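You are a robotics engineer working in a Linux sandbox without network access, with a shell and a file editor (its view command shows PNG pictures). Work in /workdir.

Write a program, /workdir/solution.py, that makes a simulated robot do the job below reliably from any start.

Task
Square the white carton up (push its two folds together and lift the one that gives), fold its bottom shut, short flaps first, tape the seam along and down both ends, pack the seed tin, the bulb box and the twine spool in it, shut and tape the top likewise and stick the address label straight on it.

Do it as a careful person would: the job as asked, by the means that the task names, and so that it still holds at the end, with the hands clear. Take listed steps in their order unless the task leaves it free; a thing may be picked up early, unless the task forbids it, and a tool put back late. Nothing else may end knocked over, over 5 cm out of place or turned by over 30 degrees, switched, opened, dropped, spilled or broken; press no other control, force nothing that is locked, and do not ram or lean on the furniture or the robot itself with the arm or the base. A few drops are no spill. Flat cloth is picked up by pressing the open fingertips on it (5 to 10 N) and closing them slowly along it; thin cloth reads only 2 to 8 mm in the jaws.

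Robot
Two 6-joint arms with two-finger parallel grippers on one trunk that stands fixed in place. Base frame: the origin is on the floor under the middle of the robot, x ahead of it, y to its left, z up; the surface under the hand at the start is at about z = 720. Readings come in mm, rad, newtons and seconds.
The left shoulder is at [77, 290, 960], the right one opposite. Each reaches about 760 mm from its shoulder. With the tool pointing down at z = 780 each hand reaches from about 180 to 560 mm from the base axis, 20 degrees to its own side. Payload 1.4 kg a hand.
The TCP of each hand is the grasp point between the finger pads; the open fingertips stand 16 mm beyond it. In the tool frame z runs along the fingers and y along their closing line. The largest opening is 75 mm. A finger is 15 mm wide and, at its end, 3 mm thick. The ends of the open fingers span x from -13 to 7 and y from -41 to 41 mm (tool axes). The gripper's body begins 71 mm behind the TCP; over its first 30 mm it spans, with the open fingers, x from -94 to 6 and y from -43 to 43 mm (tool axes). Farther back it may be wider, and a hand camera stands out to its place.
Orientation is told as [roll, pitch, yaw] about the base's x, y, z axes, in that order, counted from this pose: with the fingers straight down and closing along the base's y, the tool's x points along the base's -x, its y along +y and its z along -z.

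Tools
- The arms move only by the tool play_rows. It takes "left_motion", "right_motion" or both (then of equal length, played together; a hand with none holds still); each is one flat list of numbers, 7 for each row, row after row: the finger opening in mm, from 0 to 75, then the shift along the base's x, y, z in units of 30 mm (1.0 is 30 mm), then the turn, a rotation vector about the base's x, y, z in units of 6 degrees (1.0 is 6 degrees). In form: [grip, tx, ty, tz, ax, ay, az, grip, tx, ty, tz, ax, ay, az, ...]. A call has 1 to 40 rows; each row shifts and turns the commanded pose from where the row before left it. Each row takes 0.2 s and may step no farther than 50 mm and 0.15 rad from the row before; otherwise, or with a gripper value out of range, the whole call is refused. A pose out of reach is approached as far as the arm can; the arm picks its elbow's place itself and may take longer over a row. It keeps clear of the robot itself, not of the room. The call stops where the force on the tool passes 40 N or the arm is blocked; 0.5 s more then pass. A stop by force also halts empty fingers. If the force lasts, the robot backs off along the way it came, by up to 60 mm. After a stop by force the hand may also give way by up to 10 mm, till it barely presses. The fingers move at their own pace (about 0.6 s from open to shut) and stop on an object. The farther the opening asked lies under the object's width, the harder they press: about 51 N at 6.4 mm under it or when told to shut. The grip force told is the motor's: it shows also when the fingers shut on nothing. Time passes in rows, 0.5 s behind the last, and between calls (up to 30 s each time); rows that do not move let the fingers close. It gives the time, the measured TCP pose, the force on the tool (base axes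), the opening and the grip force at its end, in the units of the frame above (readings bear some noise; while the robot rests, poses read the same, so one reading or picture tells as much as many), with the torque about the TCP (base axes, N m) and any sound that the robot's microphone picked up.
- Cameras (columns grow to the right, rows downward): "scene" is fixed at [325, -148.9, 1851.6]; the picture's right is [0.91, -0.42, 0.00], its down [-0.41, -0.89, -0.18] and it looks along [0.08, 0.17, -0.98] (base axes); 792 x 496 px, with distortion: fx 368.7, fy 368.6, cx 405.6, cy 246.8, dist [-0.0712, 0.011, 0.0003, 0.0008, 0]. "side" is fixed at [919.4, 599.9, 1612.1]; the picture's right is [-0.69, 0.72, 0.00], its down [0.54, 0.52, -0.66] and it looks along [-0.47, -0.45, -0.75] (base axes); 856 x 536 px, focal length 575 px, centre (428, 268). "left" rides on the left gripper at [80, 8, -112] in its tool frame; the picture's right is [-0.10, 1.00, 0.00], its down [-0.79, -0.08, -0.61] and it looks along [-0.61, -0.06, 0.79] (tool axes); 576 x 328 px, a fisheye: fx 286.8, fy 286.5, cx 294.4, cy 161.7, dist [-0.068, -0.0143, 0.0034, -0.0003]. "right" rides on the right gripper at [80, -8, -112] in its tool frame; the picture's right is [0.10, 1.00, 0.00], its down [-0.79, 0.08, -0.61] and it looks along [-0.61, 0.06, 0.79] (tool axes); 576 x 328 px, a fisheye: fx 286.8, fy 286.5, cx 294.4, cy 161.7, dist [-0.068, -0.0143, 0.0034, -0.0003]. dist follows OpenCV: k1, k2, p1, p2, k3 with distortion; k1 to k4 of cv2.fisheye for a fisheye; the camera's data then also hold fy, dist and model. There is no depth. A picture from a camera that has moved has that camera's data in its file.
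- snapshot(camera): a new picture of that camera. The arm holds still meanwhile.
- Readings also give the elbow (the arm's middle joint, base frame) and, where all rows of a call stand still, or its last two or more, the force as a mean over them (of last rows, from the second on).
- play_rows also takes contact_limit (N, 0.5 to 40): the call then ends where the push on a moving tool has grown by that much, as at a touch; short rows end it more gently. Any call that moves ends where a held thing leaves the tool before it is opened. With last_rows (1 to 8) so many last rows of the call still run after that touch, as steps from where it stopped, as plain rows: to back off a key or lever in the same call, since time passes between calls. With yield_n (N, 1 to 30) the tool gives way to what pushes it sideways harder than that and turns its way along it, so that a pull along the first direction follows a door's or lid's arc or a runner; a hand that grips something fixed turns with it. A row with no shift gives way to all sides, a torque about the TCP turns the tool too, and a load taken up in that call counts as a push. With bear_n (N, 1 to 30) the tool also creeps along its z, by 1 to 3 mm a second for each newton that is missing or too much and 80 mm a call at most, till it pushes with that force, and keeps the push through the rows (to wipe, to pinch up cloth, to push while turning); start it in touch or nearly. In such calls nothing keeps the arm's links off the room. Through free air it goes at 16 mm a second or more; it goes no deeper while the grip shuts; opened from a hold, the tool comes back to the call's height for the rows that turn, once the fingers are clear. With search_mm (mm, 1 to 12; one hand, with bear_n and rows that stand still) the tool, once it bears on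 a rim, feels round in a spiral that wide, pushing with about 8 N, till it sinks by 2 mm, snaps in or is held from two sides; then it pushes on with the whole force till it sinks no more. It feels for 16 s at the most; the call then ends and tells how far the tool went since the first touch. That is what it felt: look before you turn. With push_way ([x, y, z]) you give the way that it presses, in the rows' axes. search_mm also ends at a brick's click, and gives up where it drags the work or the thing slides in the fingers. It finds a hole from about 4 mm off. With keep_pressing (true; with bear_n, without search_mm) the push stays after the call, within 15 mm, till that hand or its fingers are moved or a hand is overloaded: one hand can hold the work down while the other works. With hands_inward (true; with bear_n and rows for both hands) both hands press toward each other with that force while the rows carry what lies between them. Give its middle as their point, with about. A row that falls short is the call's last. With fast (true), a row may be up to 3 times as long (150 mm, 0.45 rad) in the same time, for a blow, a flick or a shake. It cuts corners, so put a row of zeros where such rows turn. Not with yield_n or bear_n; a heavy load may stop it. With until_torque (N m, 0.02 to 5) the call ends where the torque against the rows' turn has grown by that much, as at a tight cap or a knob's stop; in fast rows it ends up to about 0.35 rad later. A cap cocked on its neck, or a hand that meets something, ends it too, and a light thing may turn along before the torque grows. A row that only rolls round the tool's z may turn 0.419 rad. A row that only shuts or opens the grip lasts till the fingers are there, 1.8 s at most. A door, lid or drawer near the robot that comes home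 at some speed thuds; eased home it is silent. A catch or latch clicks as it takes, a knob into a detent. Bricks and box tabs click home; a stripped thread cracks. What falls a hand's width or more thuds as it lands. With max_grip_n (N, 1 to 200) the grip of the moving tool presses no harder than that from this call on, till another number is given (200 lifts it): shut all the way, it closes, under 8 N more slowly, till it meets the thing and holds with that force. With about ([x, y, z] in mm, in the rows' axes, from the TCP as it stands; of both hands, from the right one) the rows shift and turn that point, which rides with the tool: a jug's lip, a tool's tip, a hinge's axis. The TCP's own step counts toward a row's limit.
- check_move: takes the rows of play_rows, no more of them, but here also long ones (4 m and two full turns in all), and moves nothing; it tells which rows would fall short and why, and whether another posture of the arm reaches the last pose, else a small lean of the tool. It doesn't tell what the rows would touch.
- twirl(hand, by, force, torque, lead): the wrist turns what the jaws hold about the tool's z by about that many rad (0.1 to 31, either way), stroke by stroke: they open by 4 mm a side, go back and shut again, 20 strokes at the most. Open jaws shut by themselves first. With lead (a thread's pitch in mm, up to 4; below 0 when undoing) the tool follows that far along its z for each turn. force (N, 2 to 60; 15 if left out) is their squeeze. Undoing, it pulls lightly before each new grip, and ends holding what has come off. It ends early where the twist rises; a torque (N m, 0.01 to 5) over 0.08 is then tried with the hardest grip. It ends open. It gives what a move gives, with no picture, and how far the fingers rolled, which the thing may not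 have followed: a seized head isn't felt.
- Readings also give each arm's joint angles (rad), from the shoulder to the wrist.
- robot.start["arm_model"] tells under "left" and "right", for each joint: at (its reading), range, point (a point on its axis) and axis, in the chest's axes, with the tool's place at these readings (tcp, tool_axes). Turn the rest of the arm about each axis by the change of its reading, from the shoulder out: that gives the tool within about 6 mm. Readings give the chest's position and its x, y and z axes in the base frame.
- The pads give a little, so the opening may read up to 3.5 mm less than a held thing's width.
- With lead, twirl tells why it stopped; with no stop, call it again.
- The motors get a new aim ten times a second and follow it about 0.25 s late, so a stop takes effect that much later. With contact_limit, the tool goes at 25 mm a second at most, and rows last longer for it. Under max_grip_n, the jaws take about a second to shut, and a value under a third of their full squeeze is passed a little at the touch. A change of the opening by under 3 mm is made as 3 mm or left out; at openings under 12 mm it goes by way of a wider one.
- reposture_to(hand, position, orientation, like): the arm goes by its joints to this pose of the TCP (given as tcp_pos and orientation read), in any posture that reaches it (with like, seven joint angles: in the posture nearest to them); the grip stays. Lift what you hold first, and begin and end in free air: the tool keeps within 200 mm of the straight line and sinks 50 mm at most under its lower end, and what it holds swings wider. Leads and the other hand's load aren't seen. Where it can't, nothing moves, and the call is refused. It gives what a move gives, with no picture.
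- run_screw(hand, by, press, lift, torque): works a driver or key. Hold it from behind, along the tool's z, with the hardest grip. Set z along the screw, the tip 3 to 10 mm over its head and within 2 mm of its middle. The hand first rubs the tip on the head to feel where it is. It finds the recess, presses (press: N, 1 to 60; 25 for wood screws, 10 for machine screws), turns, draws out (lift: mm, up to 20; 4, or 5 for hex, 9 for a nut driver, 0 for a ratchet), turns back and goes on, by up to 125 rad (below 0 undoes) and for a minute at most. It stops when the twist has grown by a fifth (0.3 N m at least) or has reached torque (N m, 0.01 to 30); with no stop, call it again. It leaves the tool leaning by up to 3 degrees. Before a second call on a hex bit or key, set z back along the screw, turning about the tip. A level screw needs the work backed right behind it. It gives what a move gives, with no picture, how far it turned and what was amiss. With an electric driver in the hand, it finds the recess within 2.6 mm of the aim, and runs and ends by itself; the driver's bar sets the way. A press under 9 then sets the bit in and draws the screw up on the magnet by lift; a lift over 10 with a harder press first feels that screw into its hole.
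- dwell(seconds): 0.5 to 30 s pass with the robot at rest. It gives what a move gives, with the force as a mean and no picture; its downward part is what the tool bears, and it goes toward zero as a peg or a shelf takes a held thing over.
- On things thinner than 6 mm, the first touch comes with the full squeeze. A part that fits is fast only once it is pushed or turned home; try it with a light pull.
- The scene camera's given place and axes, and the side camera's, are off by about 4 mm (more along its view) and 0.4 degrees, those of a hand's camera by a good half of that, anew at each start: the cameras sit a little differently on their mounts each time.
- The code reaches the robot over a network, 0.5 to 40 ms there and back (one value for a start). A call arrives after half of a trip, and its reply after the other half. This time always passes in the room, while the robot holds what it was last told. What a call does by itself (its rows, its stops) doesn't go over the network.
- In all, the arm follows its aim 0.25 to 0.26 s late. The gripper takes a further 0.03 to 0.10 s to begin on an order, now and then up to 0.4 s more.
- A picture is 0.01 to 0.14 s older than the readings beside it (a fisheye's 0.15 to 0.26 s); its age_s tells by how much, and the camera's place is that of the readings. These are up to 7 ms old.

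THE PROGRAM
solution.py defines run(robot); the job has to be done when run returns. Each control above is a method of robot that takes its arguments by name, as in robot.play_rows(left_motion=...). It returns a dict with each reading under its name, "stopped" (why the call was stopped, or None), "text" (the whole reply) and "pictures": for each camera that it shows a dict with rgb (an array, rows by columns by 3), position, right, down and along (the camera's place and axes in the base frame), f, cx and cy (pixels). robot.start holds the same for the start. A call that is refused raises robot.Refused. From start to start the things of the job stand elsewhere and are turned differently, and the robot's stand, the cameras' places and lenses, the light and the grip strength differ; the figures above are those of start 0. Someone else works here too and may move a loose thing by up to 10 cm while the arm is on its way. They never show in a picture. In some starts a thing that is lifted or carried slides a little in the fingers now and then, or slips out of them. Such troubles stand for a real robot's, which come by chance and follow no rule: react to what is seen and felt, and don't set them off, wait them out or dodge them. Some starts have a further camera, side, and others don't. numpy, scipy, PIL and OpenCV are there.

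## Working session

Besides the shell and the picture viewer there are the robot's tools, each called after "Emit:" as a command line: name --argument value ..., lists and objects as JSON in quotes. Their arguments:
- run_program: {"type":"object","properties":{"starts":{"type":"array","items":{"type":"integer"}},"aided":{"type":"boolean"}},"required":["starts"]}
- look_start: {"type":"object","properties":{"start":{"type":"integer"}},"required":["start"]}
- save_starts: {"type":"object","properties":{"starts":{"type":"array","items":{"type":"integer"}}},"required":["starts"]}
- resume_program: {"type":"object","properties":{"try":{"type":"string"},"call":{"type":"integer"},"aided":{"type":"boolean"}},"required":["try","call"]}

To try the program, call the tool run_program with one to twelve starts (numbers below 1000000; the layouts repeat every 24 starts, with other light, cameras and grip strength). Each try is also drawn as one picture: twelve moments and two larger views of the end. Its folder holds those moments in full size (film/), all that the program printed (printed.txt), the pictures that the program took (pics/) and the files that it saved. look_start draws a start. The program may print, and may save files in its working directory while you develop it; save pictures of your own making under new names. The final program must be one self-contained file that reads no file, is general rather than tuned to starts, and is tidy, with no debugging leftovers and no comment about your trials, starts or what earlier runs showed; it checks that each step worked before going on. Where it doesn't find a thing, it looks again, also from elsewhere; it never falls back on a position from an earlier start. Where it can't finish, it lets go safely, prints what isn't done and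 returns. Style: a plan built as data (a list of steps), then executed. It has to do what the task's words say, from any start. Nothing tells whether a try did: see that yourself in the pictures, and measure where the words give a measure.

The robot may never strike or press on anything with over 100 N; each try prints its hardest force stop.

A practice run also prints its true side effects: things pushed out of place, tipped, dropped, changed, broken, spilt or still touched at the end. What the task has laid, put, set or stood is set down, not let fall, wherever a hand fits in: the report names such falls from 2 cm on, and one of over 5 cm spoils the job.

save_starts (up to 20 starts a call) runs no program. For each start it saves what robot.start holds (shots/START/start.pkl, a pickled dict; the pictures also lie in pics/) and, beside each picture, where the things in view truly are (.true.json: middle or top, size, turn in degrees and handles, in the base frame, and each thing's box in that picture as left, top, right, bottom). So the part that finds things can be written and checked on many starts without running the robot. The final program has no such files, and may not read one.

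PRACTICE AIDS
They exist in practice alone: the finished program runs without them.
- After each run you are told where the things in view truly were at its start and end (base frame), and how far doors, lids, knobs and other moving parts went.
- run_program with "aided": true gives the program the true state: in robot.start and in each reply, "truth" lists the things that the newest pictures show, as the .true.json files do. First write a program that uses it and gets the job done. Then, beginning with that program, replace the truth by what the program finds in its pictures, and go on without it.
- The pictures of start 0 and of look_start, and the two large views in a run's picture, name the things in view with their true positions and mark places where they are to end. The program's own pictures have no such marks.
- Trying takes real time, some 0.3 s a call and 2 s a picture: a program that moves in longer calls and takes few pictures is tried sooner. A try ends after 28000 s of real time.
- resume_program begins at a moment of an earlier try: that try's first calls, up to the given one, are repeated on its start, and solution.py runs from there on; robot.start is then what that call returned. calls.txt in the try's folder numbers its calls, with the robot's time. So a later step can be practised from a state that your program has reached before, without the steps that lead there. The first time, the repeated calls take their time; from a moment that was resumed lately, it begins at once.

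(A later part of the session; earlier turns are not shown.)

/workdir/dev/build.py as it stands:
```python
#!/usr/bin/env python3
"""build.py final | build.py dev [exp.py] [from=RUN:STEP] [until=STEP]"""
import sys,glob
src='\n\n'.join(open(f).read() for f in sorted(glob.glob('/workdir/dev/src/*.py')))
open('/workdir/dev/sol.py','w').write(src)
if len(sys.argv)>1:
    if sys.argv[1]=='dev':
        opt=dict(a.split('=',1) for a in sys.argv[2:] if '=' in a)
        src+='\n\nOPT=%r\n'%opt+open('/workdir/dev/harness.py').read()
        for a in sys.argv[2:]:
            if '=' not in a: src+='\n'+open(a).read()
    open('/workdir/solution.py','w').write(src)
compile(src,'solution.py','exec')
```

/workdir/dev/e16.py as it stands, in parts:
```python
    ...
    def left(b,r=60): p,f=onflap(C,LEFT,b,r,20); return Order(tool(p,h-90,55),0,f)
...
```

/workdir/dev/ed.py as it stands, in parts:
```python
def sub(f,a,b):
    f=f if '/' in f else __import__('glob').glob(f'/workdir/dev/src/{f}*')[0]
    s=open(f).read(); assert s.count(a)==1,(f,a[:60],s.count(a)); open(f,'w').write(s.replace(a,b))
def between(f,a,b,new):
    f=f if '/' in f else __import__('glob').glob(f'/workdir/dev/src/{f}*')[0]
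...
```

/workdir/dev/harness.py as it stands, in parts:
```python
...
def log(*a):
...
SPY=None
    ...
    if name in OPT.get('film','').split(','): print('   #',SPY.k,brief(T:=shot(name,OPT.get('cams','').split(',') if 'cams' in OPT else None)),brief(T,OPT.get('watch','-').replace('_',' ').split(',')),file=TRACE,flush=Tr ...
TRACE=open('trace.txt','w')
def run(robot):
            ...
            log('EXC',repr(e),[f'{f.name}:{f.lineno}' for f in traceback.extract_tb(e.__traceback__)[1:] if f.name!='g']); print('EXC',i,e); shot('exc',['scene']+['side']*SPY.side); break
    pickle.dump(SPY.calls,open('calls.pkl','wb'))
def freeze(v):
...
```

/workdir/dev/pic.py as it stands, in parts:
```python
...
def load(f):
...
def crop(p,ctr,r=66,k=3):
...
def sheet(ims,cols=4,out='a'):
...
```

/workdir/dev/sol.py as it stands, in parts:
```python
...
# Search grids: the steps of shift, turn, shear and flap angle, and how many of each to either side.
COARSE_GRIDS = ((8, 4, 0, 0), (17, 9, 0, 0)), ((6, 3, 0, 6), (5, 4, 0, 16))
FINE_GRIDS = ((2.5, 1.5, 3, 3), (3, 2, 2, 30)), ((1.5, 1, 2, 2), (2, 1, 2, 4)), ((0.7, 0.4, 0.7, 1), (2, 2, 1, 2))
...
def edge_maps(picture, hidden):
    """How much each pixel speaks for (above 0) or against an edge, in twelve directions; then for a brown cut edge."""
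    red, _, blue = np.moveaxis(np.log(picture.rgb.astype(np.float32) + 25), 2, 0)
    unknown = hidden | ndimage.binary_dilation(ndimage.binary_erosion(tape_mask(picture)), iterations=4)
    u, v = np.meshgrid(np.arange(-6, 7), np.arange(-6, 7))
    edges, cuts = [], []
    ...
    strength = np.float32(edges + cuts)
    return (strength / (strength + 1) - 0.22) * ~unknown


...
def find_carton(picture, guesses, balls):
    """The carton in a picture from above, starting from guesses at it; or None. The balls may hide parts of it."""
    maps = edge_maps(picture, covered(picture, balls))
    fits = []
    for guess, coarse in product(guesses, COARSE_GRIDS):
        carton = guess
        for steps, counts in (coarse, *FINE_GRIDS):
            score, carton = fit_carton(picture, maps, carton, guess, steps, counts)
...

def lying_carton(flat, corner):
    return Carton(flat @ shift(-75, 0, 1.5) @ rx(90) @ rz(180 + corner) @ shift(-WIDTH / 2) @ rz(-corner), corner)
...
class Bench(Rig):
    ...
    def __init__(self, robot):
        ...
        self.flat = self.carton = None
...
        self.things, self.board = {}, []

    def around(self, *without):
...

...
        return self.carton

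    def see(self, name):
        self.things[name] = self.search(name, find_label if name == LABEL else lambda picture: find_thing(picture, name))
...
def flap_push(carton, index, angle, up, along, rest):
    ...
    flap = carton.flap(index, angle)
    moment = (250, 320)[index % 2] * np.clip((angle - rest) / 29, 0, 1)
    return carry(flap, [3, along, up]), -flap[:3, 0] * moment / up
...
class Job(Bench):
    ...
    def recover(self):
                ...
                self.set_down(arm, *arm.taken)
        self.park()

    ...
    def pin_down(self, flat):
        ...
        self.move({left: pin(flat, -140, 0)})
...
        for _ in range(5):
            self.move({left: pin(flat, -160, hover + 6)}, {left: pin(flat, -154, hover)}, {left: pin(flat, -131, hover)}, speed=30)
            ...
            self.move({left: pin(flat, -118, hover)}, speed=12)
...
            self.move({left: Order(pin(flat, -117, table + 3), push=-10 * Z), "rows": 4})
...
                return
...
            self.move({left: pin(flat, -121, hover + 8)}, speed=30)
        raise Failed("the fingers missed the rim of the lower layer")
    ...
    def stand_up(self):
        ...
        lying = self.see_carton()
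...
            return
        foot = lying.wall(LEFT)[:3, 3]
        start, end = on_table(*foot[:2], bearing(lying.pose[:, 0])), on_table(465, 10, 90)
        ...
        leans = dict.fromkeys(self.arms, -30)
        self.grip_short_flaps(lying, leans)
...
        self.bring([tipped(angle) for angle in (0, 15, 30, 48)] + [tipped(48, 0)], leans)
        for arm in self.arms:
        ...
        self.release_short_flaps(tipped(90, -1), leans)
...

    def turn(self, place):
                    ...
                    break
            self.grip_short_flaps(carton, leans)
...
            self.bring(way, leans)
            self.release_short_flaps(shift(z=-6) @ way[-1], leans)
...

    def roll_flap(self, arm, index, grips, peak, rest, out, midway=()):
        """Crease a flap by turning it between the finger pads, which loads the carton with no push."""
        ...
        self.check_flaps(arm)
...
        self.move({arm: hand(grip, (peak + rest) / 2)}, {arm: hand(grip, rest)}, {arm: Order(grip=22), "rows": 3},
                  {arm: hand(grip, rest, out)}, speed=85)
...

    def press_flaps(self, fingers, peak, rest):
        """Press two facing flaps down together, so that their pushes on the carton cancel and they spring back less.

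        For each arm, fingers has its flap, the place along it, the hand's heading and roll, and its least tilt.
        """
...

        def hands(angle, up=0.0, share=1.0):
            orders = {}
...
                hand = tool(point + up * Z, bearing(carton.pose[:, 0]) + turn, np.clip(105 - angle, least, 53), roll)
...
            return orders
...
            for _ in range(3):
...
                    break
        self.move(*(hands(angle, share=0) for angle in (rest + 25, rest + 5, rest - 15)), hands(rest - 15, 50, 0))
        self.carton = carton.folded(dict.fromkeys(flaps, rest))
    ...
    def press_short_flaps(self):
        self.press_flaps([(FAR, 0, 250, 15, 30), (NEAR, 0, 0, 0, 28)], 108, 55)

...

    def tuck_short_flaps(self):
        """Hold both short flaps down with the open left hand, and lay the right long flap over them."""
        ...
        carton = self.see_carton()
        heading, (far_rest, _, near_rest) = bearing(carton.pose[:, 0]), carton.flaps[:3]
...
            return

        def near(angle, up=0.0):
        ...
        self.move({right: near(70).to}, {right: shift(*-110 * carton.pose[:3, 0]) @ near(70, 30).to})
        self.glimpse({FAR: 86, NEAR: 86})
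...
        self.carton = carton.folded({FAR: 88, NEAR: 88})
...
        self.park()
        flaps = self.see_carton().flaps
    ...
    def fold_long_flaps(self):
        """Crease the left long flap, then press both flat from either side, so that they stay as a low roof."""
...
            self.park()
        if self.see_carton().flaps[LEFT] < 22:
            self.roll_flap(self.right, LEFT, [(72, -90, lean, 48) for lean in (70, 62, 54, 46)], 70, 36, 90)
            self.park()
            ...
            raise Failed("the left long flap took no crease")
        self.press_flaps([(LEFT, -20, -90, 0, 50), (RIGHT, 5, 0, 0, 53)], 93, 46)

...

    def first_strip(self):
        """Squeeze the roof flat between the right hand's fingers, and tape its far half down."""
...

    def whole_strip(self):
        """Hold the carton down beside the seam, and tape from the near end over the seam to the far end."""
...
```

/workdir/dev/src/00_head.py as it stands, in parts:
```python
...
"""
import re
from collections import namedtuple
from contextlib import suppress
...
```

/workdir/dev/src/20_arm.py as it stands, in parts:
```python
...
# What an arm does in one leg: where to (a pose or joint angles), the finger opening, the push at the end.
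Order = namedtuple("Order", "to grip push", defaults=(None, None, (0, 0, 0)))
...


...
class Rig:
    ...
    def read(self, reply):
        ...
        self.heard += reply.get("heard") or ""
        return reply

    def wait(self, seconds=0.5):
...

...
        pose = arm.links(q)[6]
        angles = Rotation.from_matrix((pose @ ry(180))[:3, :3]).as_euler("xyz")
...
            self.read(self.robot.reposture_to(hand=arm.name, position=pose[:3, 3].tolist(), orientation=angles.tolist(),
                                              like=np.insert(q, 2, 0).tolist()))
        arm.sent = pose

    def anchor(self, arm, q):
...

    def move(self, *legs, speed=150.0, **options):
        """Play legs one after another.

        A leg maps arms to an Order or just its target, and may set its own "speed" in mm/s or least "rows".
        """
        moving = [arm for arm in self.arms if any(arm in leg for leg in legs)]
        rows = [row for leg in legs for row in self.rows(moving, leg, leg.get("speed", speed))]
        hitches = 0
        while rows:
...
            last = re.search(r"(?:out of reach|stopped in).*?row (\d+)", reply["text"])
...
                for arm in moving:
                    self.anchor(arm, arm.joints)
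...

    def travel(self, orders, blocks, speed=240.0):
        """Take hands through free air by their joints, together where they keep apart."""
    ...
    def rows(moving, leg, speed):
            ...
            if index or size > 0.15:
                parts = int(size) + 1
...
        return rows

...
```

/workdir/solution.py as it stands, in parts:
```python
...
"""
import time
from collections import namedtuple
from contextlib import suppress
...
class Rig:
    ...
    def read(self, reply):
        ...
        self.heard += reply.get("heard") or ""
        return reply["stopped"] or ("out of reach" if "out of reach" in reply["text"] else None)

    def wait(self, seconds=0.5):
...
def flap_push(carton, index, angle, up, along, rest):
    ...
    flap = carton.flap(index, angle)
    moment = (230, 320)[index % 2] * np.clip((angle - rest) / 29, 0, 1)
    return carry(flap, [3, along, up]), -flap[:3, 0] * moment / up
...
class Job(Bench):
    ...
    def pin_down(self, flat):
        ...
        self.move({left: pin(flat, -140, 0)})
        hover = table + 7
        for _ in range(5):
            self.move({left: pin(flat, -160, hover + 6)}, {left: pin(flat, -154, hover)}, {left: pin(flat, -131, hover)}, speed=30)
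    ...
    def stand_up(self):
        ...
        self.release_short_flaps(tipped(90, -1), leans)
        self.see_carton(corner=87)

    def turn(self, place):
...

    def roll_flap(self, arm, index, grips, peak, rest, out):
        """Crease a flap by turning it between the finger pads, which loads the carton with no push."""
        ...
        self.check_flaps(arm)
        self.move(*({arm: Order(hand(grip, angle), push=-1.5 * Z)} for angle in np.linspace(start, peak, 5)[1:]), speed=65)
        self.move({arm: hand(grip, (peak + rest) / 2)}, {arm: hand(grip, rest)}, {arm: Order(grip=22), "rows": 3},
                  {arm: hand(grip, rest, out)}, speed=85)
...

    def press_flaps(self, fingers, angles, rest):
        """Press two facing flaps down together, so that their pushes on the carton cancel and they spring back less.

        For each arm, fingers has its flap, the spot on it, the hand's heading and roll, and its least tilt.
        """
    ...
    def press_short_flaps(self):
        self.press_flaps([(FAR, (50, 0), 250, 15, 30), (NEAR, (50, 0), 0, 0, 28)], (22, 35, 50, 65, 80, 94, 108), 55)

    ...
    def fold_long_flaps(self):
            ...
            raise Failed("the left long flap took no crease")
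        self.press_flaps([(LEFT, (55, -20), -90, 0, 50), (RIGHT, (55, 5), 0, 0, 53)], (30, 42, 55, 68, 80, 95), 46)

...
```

```bash
cd /workdir/dev
python3 - <<'EOF'
from ed import *
sub('00','import time\n','import re\n')
sub('20','''        return reply["stopped"] or ("out of reach" if "out of reach" in reply["text"] else None)
''','''        return reply
''')
between('20','    def anchor(','    def travel(','''    def send(self, arm, q):
        """Command joint angles by an absolute order, so that the arm's command is known."""
        pose = arm.links(q)[6]
        angles = Rotation.from_matrix((pose @ ry(180))[:3, :3]).as_euler("xyz")
        with suppress(self.robot.Refused):
            self.read(self.robot.reposture_to(hand=arm.name, position=pose[:3, 3].tolist(), orientation=angles.tolist(),
                                              like=np.insert(q, 2, 0).tolist()))
        arm.sent = pose

    def anchor(self, arm, q):
        self.send(arm, q)
        arm.aim, arm.way, arm.push = q, np.zeros(6), np.zeros(3)

    def move(self, *legs, speed=150.0, **options):
        """Play legs one after another.

        A leg maps arms to an Order or just its target, and may set its own "speed" in mm/s or least "rows".
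        """
        moving = [arm for arm in self.arms if any(arm in leg for leg in legs)]
        rows = [row for leg in legs for row in self.rows(moving, leg, leg.get("speed", speed))]
        hitches = 0
        while rows:
            motions = {arm.name + "_motion": [v for row in rows[:40] for v in row[arm].numbers] for arm in moving}
            reply = self.read(self.robot.play_rows(**motions, **options))
            last = re.search(r"(?:out of reach|stopped in).*?row (\\d+)", reply["text"])
            played = min(int(last[1]) if last else 40, len(rows))
            hitches += bool(last)
            if reply["stopped"] or hitches > 3:
                for arm in moving:
                    self.anchor(arm, arm.joints)
                    arm.grip = rows[played - 1][arm].numbers[0]
                raise Failed(reply["stopped"] or "a pose is out of reach")
            for arm in moving if last else ():
                self.send(arm, arm.solve(rows[played - 1][arm].pose)[0])
                arm.sent = rows[-1][arm].pose
            rows = rows[played:]

''')
between('20','                parts = int(size) + 1','        return rows','''                parts = int(size) + 1
                for _ in range(parts):
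                    rows.append({})
                    for arm, step in zip(moving, steps / parts):
                        arm.sent = nudged(arm.sent, step)
                        rows[-1][arm] = Row(np.r_[arm.grip, step[:3] / 30, step[3:] / 6].tolist(), arm.sent)
''')
sub('20','''defaults=(None, None, (0, 0, 0)))
''','''defaults=(None, None, (0, 0, 0)))
Row = namedtuple("Row", "numbers pose")
''')
# pin
sub('55','hover = table + 7\n','hover = table + 8\n')
between('55','            self.move({left: Order(pin(flat, -117, table + 3)','            self.move({left: pin(flat, -121','''            too_low = left.tip[2] < TABLE + table + 4.3
            self.move({left: Order(pin(flat, -117, table + 3), push=-10 * Z), "rows": 4})
            if not too_low and -0.7 < left.tip[2] - TABLE - table < 5.5:
                return
            hover += 1 if left.tip[2] < TABLE + table + 5.5 else -1
''')
# guesses
between('50','    def see_carton(','    def see(','''    def see_carton(self):
        guesses = self.outcomes or [self.carton]
        self.carton = self.search("carton", lambda picture: find_carton(picture, guesses, self.shapes()))
        self.outcomes = []
        return self.carton

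''')
sub('50','''        self.things, self.board = {}, []
''','''        self.outcomes = []      # the ways in which the carton may have come to lie since it was last seen
        self.things, self.board = {}, []
''')
sub('55','''        foot = lying.wall(LEFT)''','''        if lying.pose[2, 2] > 0.5:
            return
        foot = lying.wall(LEFT)''')
sub('55','''        self.grip_short_flaps(lying, leans)
''','''        self.grip_short_flaps(lying, leans)
        self.outcomes = [lying, Carton(tipped(90, -1), 87)]
''')
sub('55','''        self.see_carton(corner=87)
''','''        if self.see_carton().pose[2, 2] < 0.5:
            raise Failed("the carton fell back on its side")
''')
sub('55','''            self.grip_short_flaps(carton, leans)
''','''            self.grip_short_flaps(carton, leans)
            self.outcomes = [carton, carton._replace(pose=shift(z=-6) @ way[-1])]
''')
# roll
sub('55','grips, peak, rest, out):','grips, peak, rest, out, midway=()):')
sub('55','''        self.move(*({arm: Order(hand(grip, angle), push=-1.5 * Z)} for angle in np.linspace(start, peak, 5)[1:]), speed=65)
''','''        legs = [{arm: Order(hand(grip, angle), push=-2 * Z), "speed": 65} for angle in np.linspace(start, peak, 7)[1:]]
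        self.move(*legs[:4])
        if norm(arm.lag) > 17:
            self.move(*legs[2::-1], {arm: hand(grip, start)}, {arm: Order(grip=40), "rows": 3}, {arm: hand(grip, start, out)})
            raise Failed("a flap jams")
        self.move(*midway, *legs[4:])
''')
between('55','        def hands(angle, up=0.0, share=1.0):','        self.move(*(hands(angle, share=0)','''        def hands(angle, up=0.0, share=1.0):
            orders = {}
            for arm, (index, along, turn, roll, least), more in zip(self.arms, fingers, extra):
                point, push = flap_push(carton, index, angle, np.interp(angle, (55, 85), (60, 51)), along, carton.flaps[index])
                hand = tool(point + up * Z, bearing(carton.pose[:, 0]) + turn, np.clip(105 - angle, least, 53), roll)
                orders[arm] = Order(hand, 0, share * (push + more * unit(push)))
            return orders
        extra = np.zeros(2)
        self.go(hands(start - 14, 45))
        self.move(hands(start - 14), {**hands(start + 2), "speed": 40})
        for angle in np.arange(peak, start + 6, -12)[::-1]:
            for _ in range(3):
                self.move(hands(angle), speed=40)
                behind = np.array([-arm.lag @ carton.flap(index, angle)[:3, 0] for arm, index in zip(self.arms, flaps)])
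                extra = np.clip(extra + 0.12 * behind, -1, 3)
                if behind.max() < 6:
                    break
''')
sub('55','def press_flaps(self, fingers, angles, rest)','def press_flaps(self, fingers, peak, rest)')
sub('55','its flap, the spot on it,','its flap, the place along it,')
sub('55','[(FAR, (50, 0), 250, 15, 30), (NEAR, (50, 0), 0, 0, 28)], (22, 35, 50, 65, 80, 94, 108), 55','[(FAR, 0, 250, 15, 30), (NEAR, 0, 0, 0, 28)], 108, 55')
sub('55','[(LEFT, (55, -20), -90, 0, 50), (RIGHT, (55, 5), 0, 0, 53)], (30, 42, 55, 68, 80, 95), 46','[(LEFT, -20, -90, 0, 50), (RIGHT, 5, 0, 0, 53)], 93, 46')
sub('55','(230, 320)','(250, 320)')
between('55','        self.glimpse({FAR: 86','        self.park()','''        self.glimpse({FAR: 86, NEAR: 86})
        if min(self.carton.flaps[:4:2]) < 70:
            raise Failed("a short flap slipped past the fingers")
        self.carton = carton.folded({FAR: 88, NEAR: 88})
        self.fold_right_flap({left: left.goal @ shift(z=-60)}, {left: shift(z=50) @ left.goal @ shift(z=-60)})
''')
sub('55','''    def tuck_short_flaps(self):''','''    def fold_right_flap(self, *midway):
        self.roll_flap(self.right, RIGHT, [(-70, 90, lean, 42) for lean in (70, 62, 54, 46)], 80, 38, 70, midway)

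    def tuck_short_flaps(self):''')
sub('55','''        if self.see_carton().flaps[LEFT] < 22:
            self.roll_flap(''','''        if self.see_carton().flaps[RIGHT] < 30:
            self.fold_right_flap()
            self.park()
        if self.see_carton().flaps[LEFT] < 22:
            self.roll_flap(''')
sub('55','''        heading, (far_rest, _, near_rest) = bearing(carton.pose[:, 0]), carton.flaps[:3]
''','''        heading, (far_rest, _, near_rest) = bearing(carton.pose[:, 0]), carton.flaps[:3]
        if min(far_rest, near_rest) > 68 and carton.flaps[RIGHT] > 17:
            return
''')
EOF
grep -n "time\." src/*.py | head -3; python3 build.py; cat > t2.py <<'EOF'
from pic import *
fs=scenes('081_start13'); j=state('081_start13',12); c=j.carton
ims=[]
p=load(fs[-1]); B=j.shapes()
for g in (Carton(on_table(507,22,58)@shift(z=126),90,(81,46,76,46,0,0,0,0)),Carton(on_table(536,10,58)@shift(z=126),88,(83,9,83,38,0,0,0,0))):
    c=find_carton(p,[g],B); ims.append(overlay(p,c,str(find_carton.last)+str(np.int32(c.flaps[:4]))))
ims.append(crop(p,c.pose[:3,3],70,2.6)[0])
sheet(ims,3)
EOF
python3 t2.py
```

```text
(no output)
```

View /workdir/v/a.png

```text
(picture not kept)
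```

```bash
cd /workdir/dev; grep -E "^\[(193|194|199|209) .*carton" ../runs/081_start13/log.txt | ./sq; cat > t2.py <<'EOF'
from pic import *
import sol,time
fs=scenes('081_start13'); j=state('081_start13',12); B=j.shapes()
cs=[c for c in calls('081_start13') if c[1]=='snapshot' and c[2]['camera']=='scene']; F=dict(zip([c[0] for c in cs][::-1],fs[::-1]))
C=lambda x,y,h,*f:Carton(on_table(x,y,h)@shift(z=126),89,f+(0,0,0,0))
for grids in (sol.COARSE_GRIDS,(((8,4,0,0),(17,9,0,0)),((7,4,0,7),(7,7,0,14))),(((8,4,0,8),(12,8,0,12)),)):
  sol.COARSE_GRIDS=grids; t=time.time()
  for n,g in ((193,C(478,19,50,83,36,82,27)),(199,C(475,42,72,86,46,78,46)),(209,C(507,22,58,81,38,76,16))):
    c=find_carton(load(F[n]),[g],B); print(n,c.pose[:2,3].round(),np.int32(c.flaps[:4]),find_carton.last,end='; ')
  print(round((time.time()-t)/3,1),'s')
EOF
OMP_NUM_THREADS=1 python3 t2.py | ./sq
```

```text
[193 462s] carton [466 43] 72.0 c 89 [80 22 81 13] [60, 35] | inside [478 42 891] y-108.0
[194 462s] carton [475 42] 72.4 c 88 [86 14 78 20] [68, 65] | inside [478 42 891] y-108.0
[199 491s] carton [493 30] 64.0 c 90 [84 40 78 16] [62, 61] | inside [522 18 891] y-116.0
[209 530s] carton [507 22] 58.4 c 91 [81 38 76 16] [61, 61] | inside [536 10 891] y-122.0
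193 [466 44] [81 22 80 13] [59, 34]; 199 [494 31] [86 40 77 16] [62, 62]; 209 [507 22] [81 38 75 16] [63, 60]; 4.0 s
193 [470 44] [83 19 82 15] [59, 63]; 199 [494 31] [86 40 77 16] [62, 60]; 209 [507 22] [81 38 75 16] [63, 63]; 4.3 s
193 [476 41] [81 13 77 21] [65]; 199 [521 17] [86 11 76 39] [60]; 209 [507 22] [81 38 75 16] [63]; 3.5 s
```

```bash
cd /workdir/dev; cat > t2.py <<'EOF'
from pic import *
fs=scenes('081_start13'); j=state('081_start13',12); B=j.shapes()
cs=[c for c in calls('081_start13') if c[1]=='snapshot' and c[2]['camera']=='scene']; F=dict(zip([c[0] for c in cs][::-1],fs[::-1]))
C=lambda x,y,h,*f:Carton(on_table(x,y,h)@shift(z=126),89,f+(0,0,0,0))
p=load(F[209]); c=find_carton(p,[C(507,22,58,81,38,76,16)],B); ims=[overlay(p,c)]
m=edge_maps(p,covered(p,B))
for k in (m[:12].max(0),m[2]):
    p.rgb=np.uint8(np.repeat((k+.22)[...,None],3,2)*255); ims.append(crop(p,c.pose[:3,3],70,2.6)[0])
for s in (1,4,7,12,16,19):
    p=load(glob.glob(f'/workdir/shots/{s}/pics/*scene.png')[0]); ims.append(crop(p,(480,0,720),140,1.3)[0])
sheet(ims,3); Image.open('/workdir/v/a.png').resize((820,820)).save('/workdir/v/a.png')
EOF
OMP_NUM_THREADS=1 python3 t2.py
```

```text
(no output)
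```

View /workdir/v/a.png

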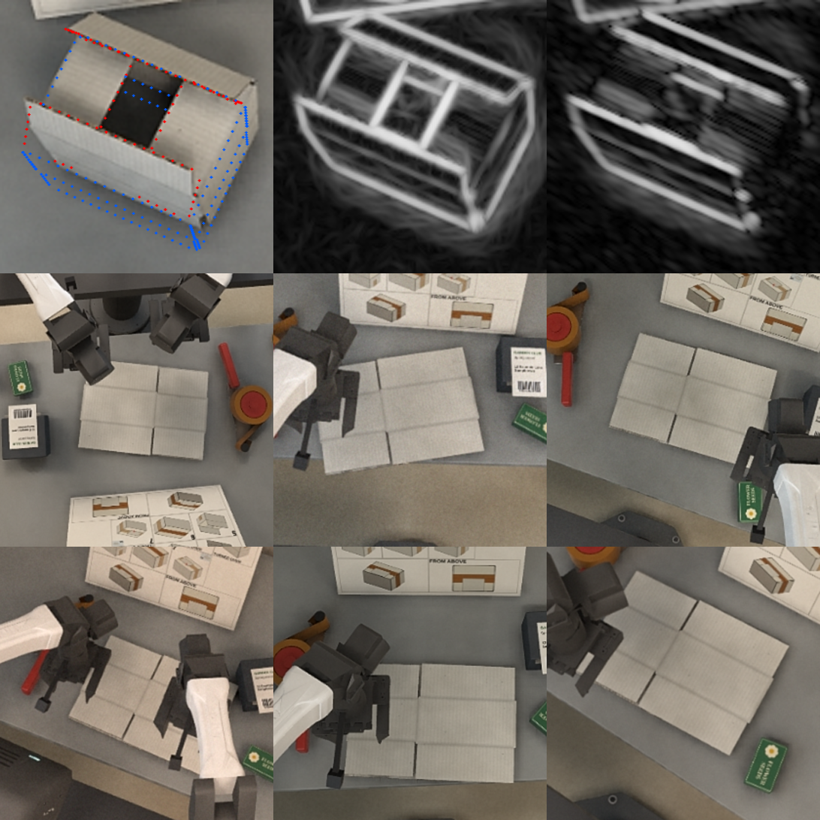

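```bash
cd /workdir/dev; python3 - <<'EOF'
from ed import *
sub('40','''    return (strength / (strength + 1) - 0.22) * ~unknown
''','''    bare = ~ndimage.binary_fill_holes(ndimage.maximum_filter(balanced(picture).mean(0), 3) > 1.15)
    doubt = np.float32([bare] * 12 + [0 * bare] * 12) * 0.7 / (1 + (2 * strength) ** 2)
    return (strength / (strength + 1) - 0.22 - doubt) * ~unknown
''')
sub('40','COARSE_GRIDS = ((8, 4, 0, 0), (17, 9, 0, 0)), ((6, 3, 0, 6), (5, 4, 0, 16))','COARSE_GRIDS = ((8, 4, 0, 0), (17, 11, 0, 0)), ((7, 4, 0, 8), (10, 7, 0, 11))')
between('40','        carton = guess\n','def lying_carton','''        carton = fit_carton(picture, maps, guess, guess, *coarse)[1]
        fits.append((*fit_carton(picture, maps, carton, guess, *FINE_GRIDS[0]), guess))
    score, carton, guess = max(fits, key=lambda fit: fit[0])
    for fine in FINE_GRIDS[1:]:
        carton = fit_carton(picture, maps, carton, guess, *fine)[1]
    find_carton.last = [round(float(fit[0])) for fit in fits]
    return carton if score > (12 if carton.flaps[LEFT] == SHUT else 26) else None


''')
sub('/workdir/dev/harness.py',"TRACE=open","""FITS=[]; _fc=find_carton
def find_carton(picture,guesses,balls):
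    c=_fc(picture,guesses,balls); FITS.append(dict(n=SPY.n,guesses=freeze(list(guesses)),balls=balls,found=freeze(c),truth=SPY.fresh,W=SPY.W)); return c
TRACE=open""")
sub('/workdir/dev/harness.py',"    pickle.dump(SPY.calls","    pickle.dump(FITS,open('fits.pkl','wb')); pickle.dump(SPY.calls")
EOF
python3 build.py; cat >> pic.py <<'EOF'
def snaps(run,cam='scene'):
    fs=sorted(glob.glob(f'/workdir/runs/{run}*/pics/*{cam}.png'),key=lambda f:int(f.split('/')[-1].split('_')[0]))
    return dict(zip([c[0] for c in calls(run) if c[1]=='snapshot' and c[2]['camera']==cam][::-1],fs[::-1]))
EOF
cat > t1.py <<'EOF'
from pic import *
import re
def one(run):
    F=snaps(run); prev=None; out=[]; B=state(run,5).shapes(); lastT=None
    for l in open(glob.glob(f'/workdir/runs/{run}*/log.txt')[0]):
        m=re.match(r'\[(\d+) .*carton \[(.*?)\] (\S+) c (\d+) \[(.*?)\].*inside \[(.*?)\] y(\S+)',l)
        if not m: continue
        v=lambda s:np.array(s.split(),float); T=v(m[6]); h=float(m[7])+180
        if abs(T[2]-891)>4: continue
        c=Carton(on_table(*v(m[2]),float(m[3]))@shift(z=126),float(m[4]),tuple(v(m[5]))+(0,)*4)
        if prev is not None and (lastT is None or norm(T-lastT)>2) and 'lb=9' not in l:
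            f=find_carton(load(F[int(m[1])]),[prev._replace(flaps=c.flaps)],B)
            e=lambda c:carry(rz(-h),carry(c.wall(LEFT),[-WIDTH/2,0,0])-T)[:2].round()
            out.append(f'{m[1]}:{e(c)}>{f and e(f)}{f and np.int32(np.subtract(f.flaps,c.flaps))[:4]}{max(find_carton.last)}'); lastT=T
        prev=c
    print(run,*out,flush=True)
from multiprocessing import Pool
Pool(2).map(one,sys.argv[1:],1)
EOF
OMP_NUM_THREADS=1 python3 t1.py 081_start0 081_start3 081_start9 081_start13 081_start22 079_start9 | W=500 ./sq
```

```text
081_start0 199:[-1 -1]>[0 -1][0 0 0 0]56 207:[3 -1]>[3 -2][0 -1 0 1]44 219:[-5 -4]>[-4 -3][0 1 0 -1]53 226:[-4 -4]>[-4 -5][0 0 0 0]45 234:[-4 -7]>[-4 -7][0 0 0 0]48
081_start3 137:[3 -1]>[4 -1][0 0 0 0]57 145:[0 1]>[1 3][0 1 -1 -1]38 157:[-1 1]>[1 2][1 0 -2 -1]48 164:[2 1]>[1 1][0 0 4 0]49 194:[0 -1]>[1 0][0 1 0 -1]38 203:[-1 0]>[-1 0][1 0 1 0]30 213:[-6 1]>[-2 0][1 -1 0 1]44
081_start9 155:[0 -1]>[0 0][0 1 0 0]53 163:[5 1]>[3 1][0 0 0 0]52 175:[-3 1]>[-3 1][0 0 0 0]47 182:[-2 2]>[-1 1][0 -1 0 1]54 212:[-1 2]>[-1 2][0 0 -1 0]55 221:[2 2]>[2 1][0 -1 0 1]59 231:[1 2]>[-1 1][2 -2 -1 1]58 237:[0 0]>[-1 -1][1 -1 -1 0]47 286:[3 0]>[2 0][0 0 0 0]27
081_start13 124:[1 1]>[1 0][0 -1 0 1]66 132:[1 -2]>[0 -2][1 0 0 0]67 144:[-3 -2]>[-1 -1][0 1 0 -1]64 151:[0 0]>[-2 0][0 0 -1 0]63 184:[2 -1]>[-2 0][-2 0 -9 0]65 193:[-1 12]>[-1 2][0 -9 -2 7]51 199:[-2 31]>[-1 0][-2 -29 0 23]51 209:[-7 31]>[-2 1][1 -28 0 23]54
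081_start22 127:[4 -2]>[3 -2][0 0 0 0]57 135:[1 -1]>[1 -2][0 -1 0 0]44 147:[1 -1]>[0 -2][0 -1 0 1]48 154:[-2 -4]>[-2 -4][0 -1 0 0]47 187:[-2 -3]>[-2 -4][-1 0 -6 0]40
079_start9 145:[-1 1]>[0 1][0 0 0 0]55 153:[4 0]>[3 0][-1 0 1 0]51 165:[-3 0]>[-4 0][-1 0 0 0]52 180:[1 1]>[1 1][-1 0 -4 0]55 189:[0 1]>[1 1][6 0 1 0]55 219:[-1 0]>[3 0][-4 0 0 0]29 240:[0 0]>[2 0][0 0 0 0]19 248:[0 0]>[0 0][0 0 0 0]20
```

```bash
cd /workdir/dev; python3 - <<'EOF'
from ed import *
sub('40','''    return (strength / (strength + 1) - 0.22 - doubt) * ~unknown
''','''    return (strength / (strength + 1) - 0.22) * ~unknown, doubt * ~unknown
''')
sub('40','''then for a brown cut edge."""''','''then for a brown cut edge.

    Beside that, how much more it speaks against one by looking like the bare table.
    """''')
between('40','    maps = edge_maps(picture, cov','def lying_carton','''    maps, doubt = edge_maps(picture, covered(picture, balls))
    fits = []
    for guess, coarse in product(guesses, COARSE_GRIDS):
        carton = fit_carton(picture, maps - doubt, guess, guess, *coarse)[1]
        fits.append((*fit_carton(picture, maps - doubt, carton, guess, *FINE_GRIDS[0]), guess))
    score, carton, guess = max(fits, key=lambda fit: fit[0])
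    for fine in FINE_GRIDS[1:]:
        score, carton = fit_carton(picture, maps, carton, guess, *fine)
    find_carton.last = [round(float(score))]
    return carton if score > (15 if carton.flaps[LEFT] == SHUT else 32) else None


''')
EOF
python3 build.py; OMP_NUM_THREADS=1 python3 t1.py 081_start3 081_start13  079_start9 | W=500 ./sq; python3 build.py dev from=081_start0:10 retry=2 film=lower_into,stick_label watch=seed_tin,bulb_box,twine_spool,address_label
```

```text
081_start3 137:[3 -1]>[4 -1][0 0 0 0]71 145:[0 1]>[1 3][0 1 -1 -1]66 157:[-1 1]>[-1 1][0 0 0 0]68 164:[2 1]>[1 1][0 0 2 0]76 194:[0 -1]>[0 -1][0 0 0 0]60 203:[-1 0]>[0 0][0 0 -2 0]57 213:[-6 1]>[-2 1][1 0 -3 0]66
081_start13 124:[1 1]>[1 0][0 0 0 0]81 132:[1 -2]>[0 -2][0 0 0 0]82 144:[-3 -2]>[-2 -2][0 0 0 0]87 151:[0 0]>[0 0][0 -1 -2 0]82 184:[2 -1]>[-2 -1][-2 0 -9 1]76 193:[-1 12]>[-2 1][0 -9 -3 8]65 199:[-2 31]>[-2 0][-1 -29 0 23]59 209:[-7 31]>[-2 1][1 -28 0 23]60
079_start9 145:[-1 1]>[0 1][0 0 0 0]73 153:[4 0]>[3 0][-1 0 1 0]74 165:[-3 0]>[-4 0][-1 0 0 0]71 180:[1 1]>[1 1][-1 0 -4 0]64 189:[0 1]>[1 1][6 0 1 0]67 219:[-1 0]>[0 0][0 0 0 0]39 240:[0 0]>[2 0][0 0 0 0]30 248:[0 0]>[2 0][0 0 0 0]30
```

Emit:
resume_program --try "081_start0" --call 220 --aided true

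```text
start 0: the program ran to its end; ended at 887 s after 161 calls; force stops 0; side effects: none; picture: runs/082_start0/film.png
truly, at the start (base frame, mm): white carton middle [476.0, 57.0, 722.0], turned -87.0 degrees; seed tin middle [485.0, -249.0, 734.0], turned 23.0 degrees; white carton inside top [432.0, 54.0, 798.0], turned -87.0 degrees; bulb box middle [499.0, -374.0, 740.0], turned 75.0 degrees; twine spool middle [468.0, 494.0, 740.0], turned 86.0 degrees; address label middle [682.0, -255.0, 795.0], turned -96.0 degrees; white carton back bottom flap middle [395.0, -98.0, 731.0], turned to 0.0 degrees (shut 90.0, open 0.0); white carton back wall middle [484.0, -93.0, 731.0], turned to 178.0 degrees (shut 90.0, open 0.0); white carton left bottom flap middle [390.0, 82.0, 728.0], turned to 0.0 degrees (shut 90.0, open 0.0); white carton front bottom flap middle [388.0, 52.0, 722.0], turned to 0.0 degrees (shut 90.0, open 0.0); white carton back top flap middle [572.0, -89.0, 731.0], turned to 0.0 degrees (shut 90.0, open 0.0); white carton left wall middle [475.0, 87.0, 728.0], turned to 2.0 degrees (shut 90.0, open 0.0); white carton left top flap middle [560.0, 91.0, 728.0], turned to 0.0 degrees (shut 90.0, open 0.0); white carton front top flap middle [565.0, 61.0, 722.0], turned to 0.0 degrees (shut 90.0, open 0.0); label feeder middle [708.0, -258.0, 757.0], turned -96.0 degrees; red tape gun middle [597.0, 334.0, 749.0], turned 7.0 degrees
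truly, at the end (base frame, mm): white carton middle [443.0, 67.0, 846.0], turned -140.0 degrees; seed tin middle [394.0, -329.0, 734.0], turned -91.0 degrees; white carton inside top [493.0, 9.0, 891.0], turned -140.0 degrees; bulb box middle [499.0, -374.0, 740.0], turned 75.0 degrees; twine spool middle [468.0, 494.0, 740.0], turned 86.0 degrees; address label middle [682.0, -255.0, 795.0], turned -96.0 degrees; red tape gun middle [555.0, 547.0, 749.0], turned -41.0 degrees
truly, parts that move: white carton back bottom flap turns from 90 (shut) to 0 (open) degrees: 0 at the start, -3.1 to 90.3 on the way, 90.3 at the end; white carton back wall turns from 90 (shut) to 0 (open) degrees: 178 at the start, 45 to 178 on the way, 90.1 at the end; white carton left bottom flap turns from 90 (shut) to 0 (open) degrees: 0 at the start, -0.4 to 110 on the way, 89.9 at the end; white carton front bottom flap turns from 90 (shut) to 0 (open) degrees: 0 at the start, -29.9 to 90.3 on the way, 90.2 at the end; white carton back top flap turns from 90 (shut) to 0 (open) degrees: 0 at the start, -1.4 to 4.3 on the way, 1.7 at the end; white carton left wall turns from 90 (shut) to 0 (open) degrees: 2 at the start, 2 to 135 on the way, 89.9 at the end; white carton left top flap turns from 90 (shut) to 0 (open) degrees: 0 at the start, 0 to 0 on the way, 0 at the end; white carton front top flap turns from 90 (shut) to 0 (open) degrees: 0 at the start, -2.9 to 5.1 on the way, 0.6 at the end
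Trying to fold the long bottom flaps: a flap jams.
Trying to tape the bottom: stopped in row 7 (left hand): the arm was blocked; the commanded pose is now the measured one.
Trying to tape the bottom: stopped in row 4 (left hand): the arm was blocked; the commanded pose is now the measured one.
EXC 13 stopped in row 4 (left hand): the arm was blocked; the commanded pose is now the measured one
```

```bash
cd /workdir; cat > dev/lg <<'EOF'
#!/bin/bash
# lg run from_step [to_step]
sed -n "/== step $2 /,/== step ${3:-99} /p" /workdir/runs/$1*/log.txt | sed 's/\] carton/]/; s/inside//; s/ [0-9]*s\]/]/; s/; the commanded pose is now the measured one//; s/== step \([0-9]*\).*/== \1/' | /workdir/dev/sq | awk -F'|' '{k=$2} k!=p||k==""{print} k!=""{p=k}'
EOF
chmod +x dev/lg; dev/lg 082 10; dev/tr 082 220 345 | grep -v "w[0-9]* r \[2[0-9][0-9] -5" | sed 's/press_flaps/pf/; s/tuck_short_flaps/tk/; s/roll_flap/rf/; s/whole_strip/ws/g; s/first_strip/fs/g; s/run_out/ro/g; s/lag//g; s/ w0//g' | tr '\n' ';'
```

```text
[220] == 10
[221] [489 15] 47.4 c 86 [19 -1 23 1] [72] | [493 25 891] y-133.0
[233] [482 13] 48.9 c 88 [56 -5 69 3] [65] | [482 24 891] y-131.0
[234] == 11
[249] [479 9] 50.4 c 88 [86 -5 86 4] [37] | bw=92 [478 21 891] y-130.0 lb=93 lw=88 rb=94 rw=88
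[257] [484 11] 45.4 c 89 [80 -13 74 31] [58] | [486 18 891] y-135.0
[258] == 12
[265] TROUBLE a flap jams ['fold_long_flaps:1602', 'roll_flap:1509']
[271] [486 13] 43.5 c 91 [81 -2 71 22] [59] | [486 18 891] y-137.0
[279] [492 9] 39.5 c 90 [79 -4 73 35] [58] | [495 16 891] y-141.0
[287] [496 16] 41.0 c 89 [79 33 71 27] [57] | [496 17 891] y-139.0
[298] [497 16] 41.0 c 89 [80 46 71 45] [53] | [497 17 891] y-139.0
[299] == 13
[300] see [563 548] -43 | red tape gun [563 551 749] y-44.0
[311] [496 15] 41.0 c 89 [80 46 71 45] [54] | [497 17 891] y-139.0
[327] touch 0.2
[331] STOP stopped in row 7 (left hand): the arm was blocked
[332] TROUBLE stopped in row 7 (left hand): the arm was blocked; the commanded pose is now the measured ['tape:1688', 'whole_strip:1655', 'move:564']
[336] STOP stopped in row 7 (left hand): the arm was blocked
[344] TEXT ['right hand out of reach, approached as far as the arm can: row 3 (row 3: joint 5 at its end (1 is at the shoulder); short by 12.0 mm and 0.035 rad)']
[348] see [562 548] -41 | red tape gun [562 551 749] y-42.0
[362] [497 16] 39.9 c 90 [83 90 -11 90] [35] | [497 17 891] y-140.0
[364] touch -0.5
[367] STOP stopped in row 4 (left hand): the arm was blocked
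[368] TROUBLE stopped in row 4 (left hand): the arm was blocked; the commanded pose is now the measured ['tape:1688', 'whole_strip:1653', 'go:1042', 'travel:583', 'move:564']
[379] EXC Failed(Failed('stopped in row 4 (left hand): the arm was blocked')) ['attempt:1845']
222 pf 18 l [558 90 996] [1 1 2] r [417 -63 999] [1 1 -1];223 pf 19 l [547 84 947] [0 -4 3] r [430 -55 951] [0 4 -1];224 pf 22 l [539 76 942] [-2 -5 2] r [440 -46 943] [1 5 0];225 pf 22 l [531 68 932] [-1 -4 3] r [447 -39 937] [1 5 -1];226 pf 22 l [529 65 926] [-4 -6 -2] r [452 -33 927] [1 3 -2];227 pf 22 l [524 59 913] [-1 -1 0] r [455 -28 916] [-1 -1 -4];228 pf 22 l [522 58 897] [1 1 4] r [456 -24 902] [-2 -5 0];229 pf 22 l [522 58 891] [1 0 -1] r [453 -25 889] [0 -4 2];230 pf 22 l [524 61 875] [1 -1 4] r [445 -32 873] [7 2 7];231 pf 27 l [538 69 996] [-4 0 -5] r [446 -37 1002] [-3 -2 -11];236 tk 16 l [523 68 969] [-1 1 0] w75 r [433 -40 955] [-1 4 -1];237 tk 17 r [438 -34 892] [0 3 -1];238 tk 18 l [502 57 904] [3 -7 5] w75;240 tk 19 l [500 53 905] [4 -3 4] w75;242 tk 19 l [501 50 907] [3 -1 2] w75;244 tk 19 l [501 50 907] [3 -1 2] w75;246 tk 19 l [501 50 907] [3 0 2] w75;247 tk 20 l [501 50 891] [1 -2 1] w75;248 tk 22 r [362 -114 942] [2 -2 -1];250 rf 8 r [451 -125 986] [4 -2 1] w40;251 rf 9 r [489 -93 937] [1 3 1] w40;252 rf 10 r [492 -91 941] [-2 1 -2] w3;253 rf 13 r [465 -67 928] [1 -2 -7] w3;254 rf 17 l [456 40 998] [-4 -1 -5] w75 r [463 -50 938] [-2 -14 -34] w3;255 rf 18 r [418 -94 971] [-2 1 -3] w22;261 rf 8 r [311 -36 974] [-3 2 0] w40;262 rf 9 r [371 21 945] [1 1 -2] w40;263 rf 10 r [371 22 947] [1 -1 -4] w2;264 rf 13 r [426 -16 963] [-23 7 -32] w3;265 rf 15 r [314 -32 979] [-6 -1 -6] w40;268 recover 8 r [315 -32 981] [-1 -1 -2] w60;269 recover 9 r [278 -68 1015] [-4 1 -4] w60;270 recover 13 r [234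 -530 996] [1 1 -1] w60;272 rf 8 r [422 -107 968] [4 1 5] w40;273 rf 9 r [477 -78 935] [1 0 1] w40;274 rf 10 r [479 -75 938] [-1 -3 -3] w3;275 rf 13 r [465 -62 920] [-1 -1 -3] w2;276 rf 17 r [462 -51 928] [-2 -8 -24] w3;277 rf 18 r [415 -93 963] [-2 2 -1] w22;278 fold_long_flaps 4 r [235 -530 994] [-1 2 1] w22;280 rf 8 r [316 -29 975] [2 1 0] w40;281 rf 9 r [384 25 946] [1 0 -1] w40;282 rf 10 r [385 26 948] [0 -1 -4] w3;283 rf 13 r [409 -4 934] [0 0 -4] w3;284 rf 17 r [415 -13 916] [1 0 -3] w3;285 rf 18 r [352 -68 962] [-1 1 -2] w22;286 fold_long_flaps 7 r [240 -533 998] [-5 4 -4] w22;289 pf 18 l [470 80 1002] [-2 -1 -1] r [541 -33 1000] [1 2 0];290 pf 19 l [478 71 950] [0 -3 0] r [533 -23 950] [-2 4 0];291 pf 22 l [487 60 940] [1 -3 1] r [523 -11 939] [-1 2 2];292 pf 22 l [492 53 929] [0 -2 2] r [515 -4 928] [2 1 4];293 pf 22 l [494 49 920] [0 -1 -1] r [513 -3 919] [2 2 1];294 pf 22 l [495 49 909] [0 -1 -2] r [516 -3 909] [0 2 -1];295 pf 22 l [493 50 897] [1 -1 -1] r [517 -5 900] [-2 4 -3];296 pf 27 l [484 63 1009] [-5 3 -9] r [536 -18 1009] [-5 0 -10];301 take_gun 2 l [512 571 812] [2 -1 6] w60;302 close_on 3 l [514 566 762] [3 1 1] w60;304 close_on 4 l [517 568 761] [0 -1 2] w60;306 close_on 4 l [518 569 763] [0 -2 0] w60;308 close_on 5 l [517 568 736] [3 -3 -3] w60;309 close_on 8 l [517 569 735] [2 -3 -2] w22;310 close_on 14 l [521 569 796] [-1 -4 2] w22;312 fs 7 r [435 -41 1002] [0 4 -1] w74;313 fs 8 r [433 -43 961] [3 5 5] w74;314 fs 9 r [432 -37 897] [4 -1 1] w33;316 fs 13 l [508 27 943] [-1 2 2] w22; ['heard: rip'];317 fs 14 l [509 29 900] [-2 0 -2] w22; ['heard: rip, rip, rip'];318 ro 3 l [563 81 898] [7 4 0] w22;319 ro 4 l [588 98 893] [-1 1 6] w22;320 ro 5 l [587 99 876] [-1 0 3] w22; ['heard: rip'];321 ro 6 l [578 92 876] [4 4 4] w22; ['heard: rip'];322 ro 7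 l [581 91 832] [1 5 -2] w22; ['heard: snap'];323 ro 9 l [585 98 843] [-3 -2 -10] w22;324 ro 10 l [616 122 967] [-4 0 -2] w22;325 fs 16 r [430 -43 941] [6 5 2] w33;326 ws 4 r [496 -68 937] [-1 2 -4];327 touch 2 r [491 -69 898] [4 3 0];329 ws 7 l [387 -64 943] [3 -5 12] w22;330 ws 8 l [409 -47 834] [-3 -9 6] w22; ['heard: rip']; ['heard: snap'];335 recover 8 l [379 -26 846] [4 -2 3] w22;338 recover 8 r [526 -44 1003] [-35 -25 -100];339 recover 9 r [533 -87 1025] [-42 -34 -94];340 set_down 2 l [630 415 809] [2 0 5] w22;341 set_down 3 l [627 414 758] [5 0 5] w22;342 set_down 5 l [516 566 736] [3 -1 -5] w22;343 set_down 6 l [522 568 802] [-2 -3 -4] w50; ['right hand out of reach, approached as far as the arm can: row 3 (row 3: joint 5 at its end (1 is at the shoulder); short by 12.0 mm and 0.035 rad)'];
```

```bash
cd /workdir; ls runs/082_start0/v; python3 dev/m.py a 3 0.9 runs/082_start0/v/001* runs/082_start0/v/002*side*; dev/tr 082 360 379
```

```text
000_trouble_scene.png
000_trouble_side.png
001_trouble_scene.png
001_trouble_side.png
002_trouble_scene.png
002_trouble_side.png
003_exc_scene.png
003_exc_side.png
360 close_on 8 l [520 567 738] lag[-2 -3 -5] w22
361 close_on 14 l [520 565 796] lag[-2 -2 2] w22
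363 whole_strip 4 r [494 -64 933] lag[-1 -1 0] w0
364 touch 2 r [489 -67 897] lag[3 2 0] w0
371 recover 8 l [366 -42 919] lag[2 -3 4] w22
372 recover 9 l [372 -47 999] lag[-4 1 -5] w22
373 recover 8 r [534 -37 1015] lag[-44 -28 -111] w0
374 recover 9 r [531 -85 1018] lag[-43 -33 -86] w0
375 set_down 2 l [632 418 808] lag[2 -2 6] w22
376 set_down 3 l [630 418 758] lag[4 -2 5] w22
377 set_down 5 l [516 566 738] lag[2 -2 -7] w22
378 set_down 6 l [521 569 800] lag[-3 -5 -2] w50
379 recover 13 l [227 526 984] lag[-4 3 0] w50 r [281 -492 1095] lag[-46 -36 -100] w0
```

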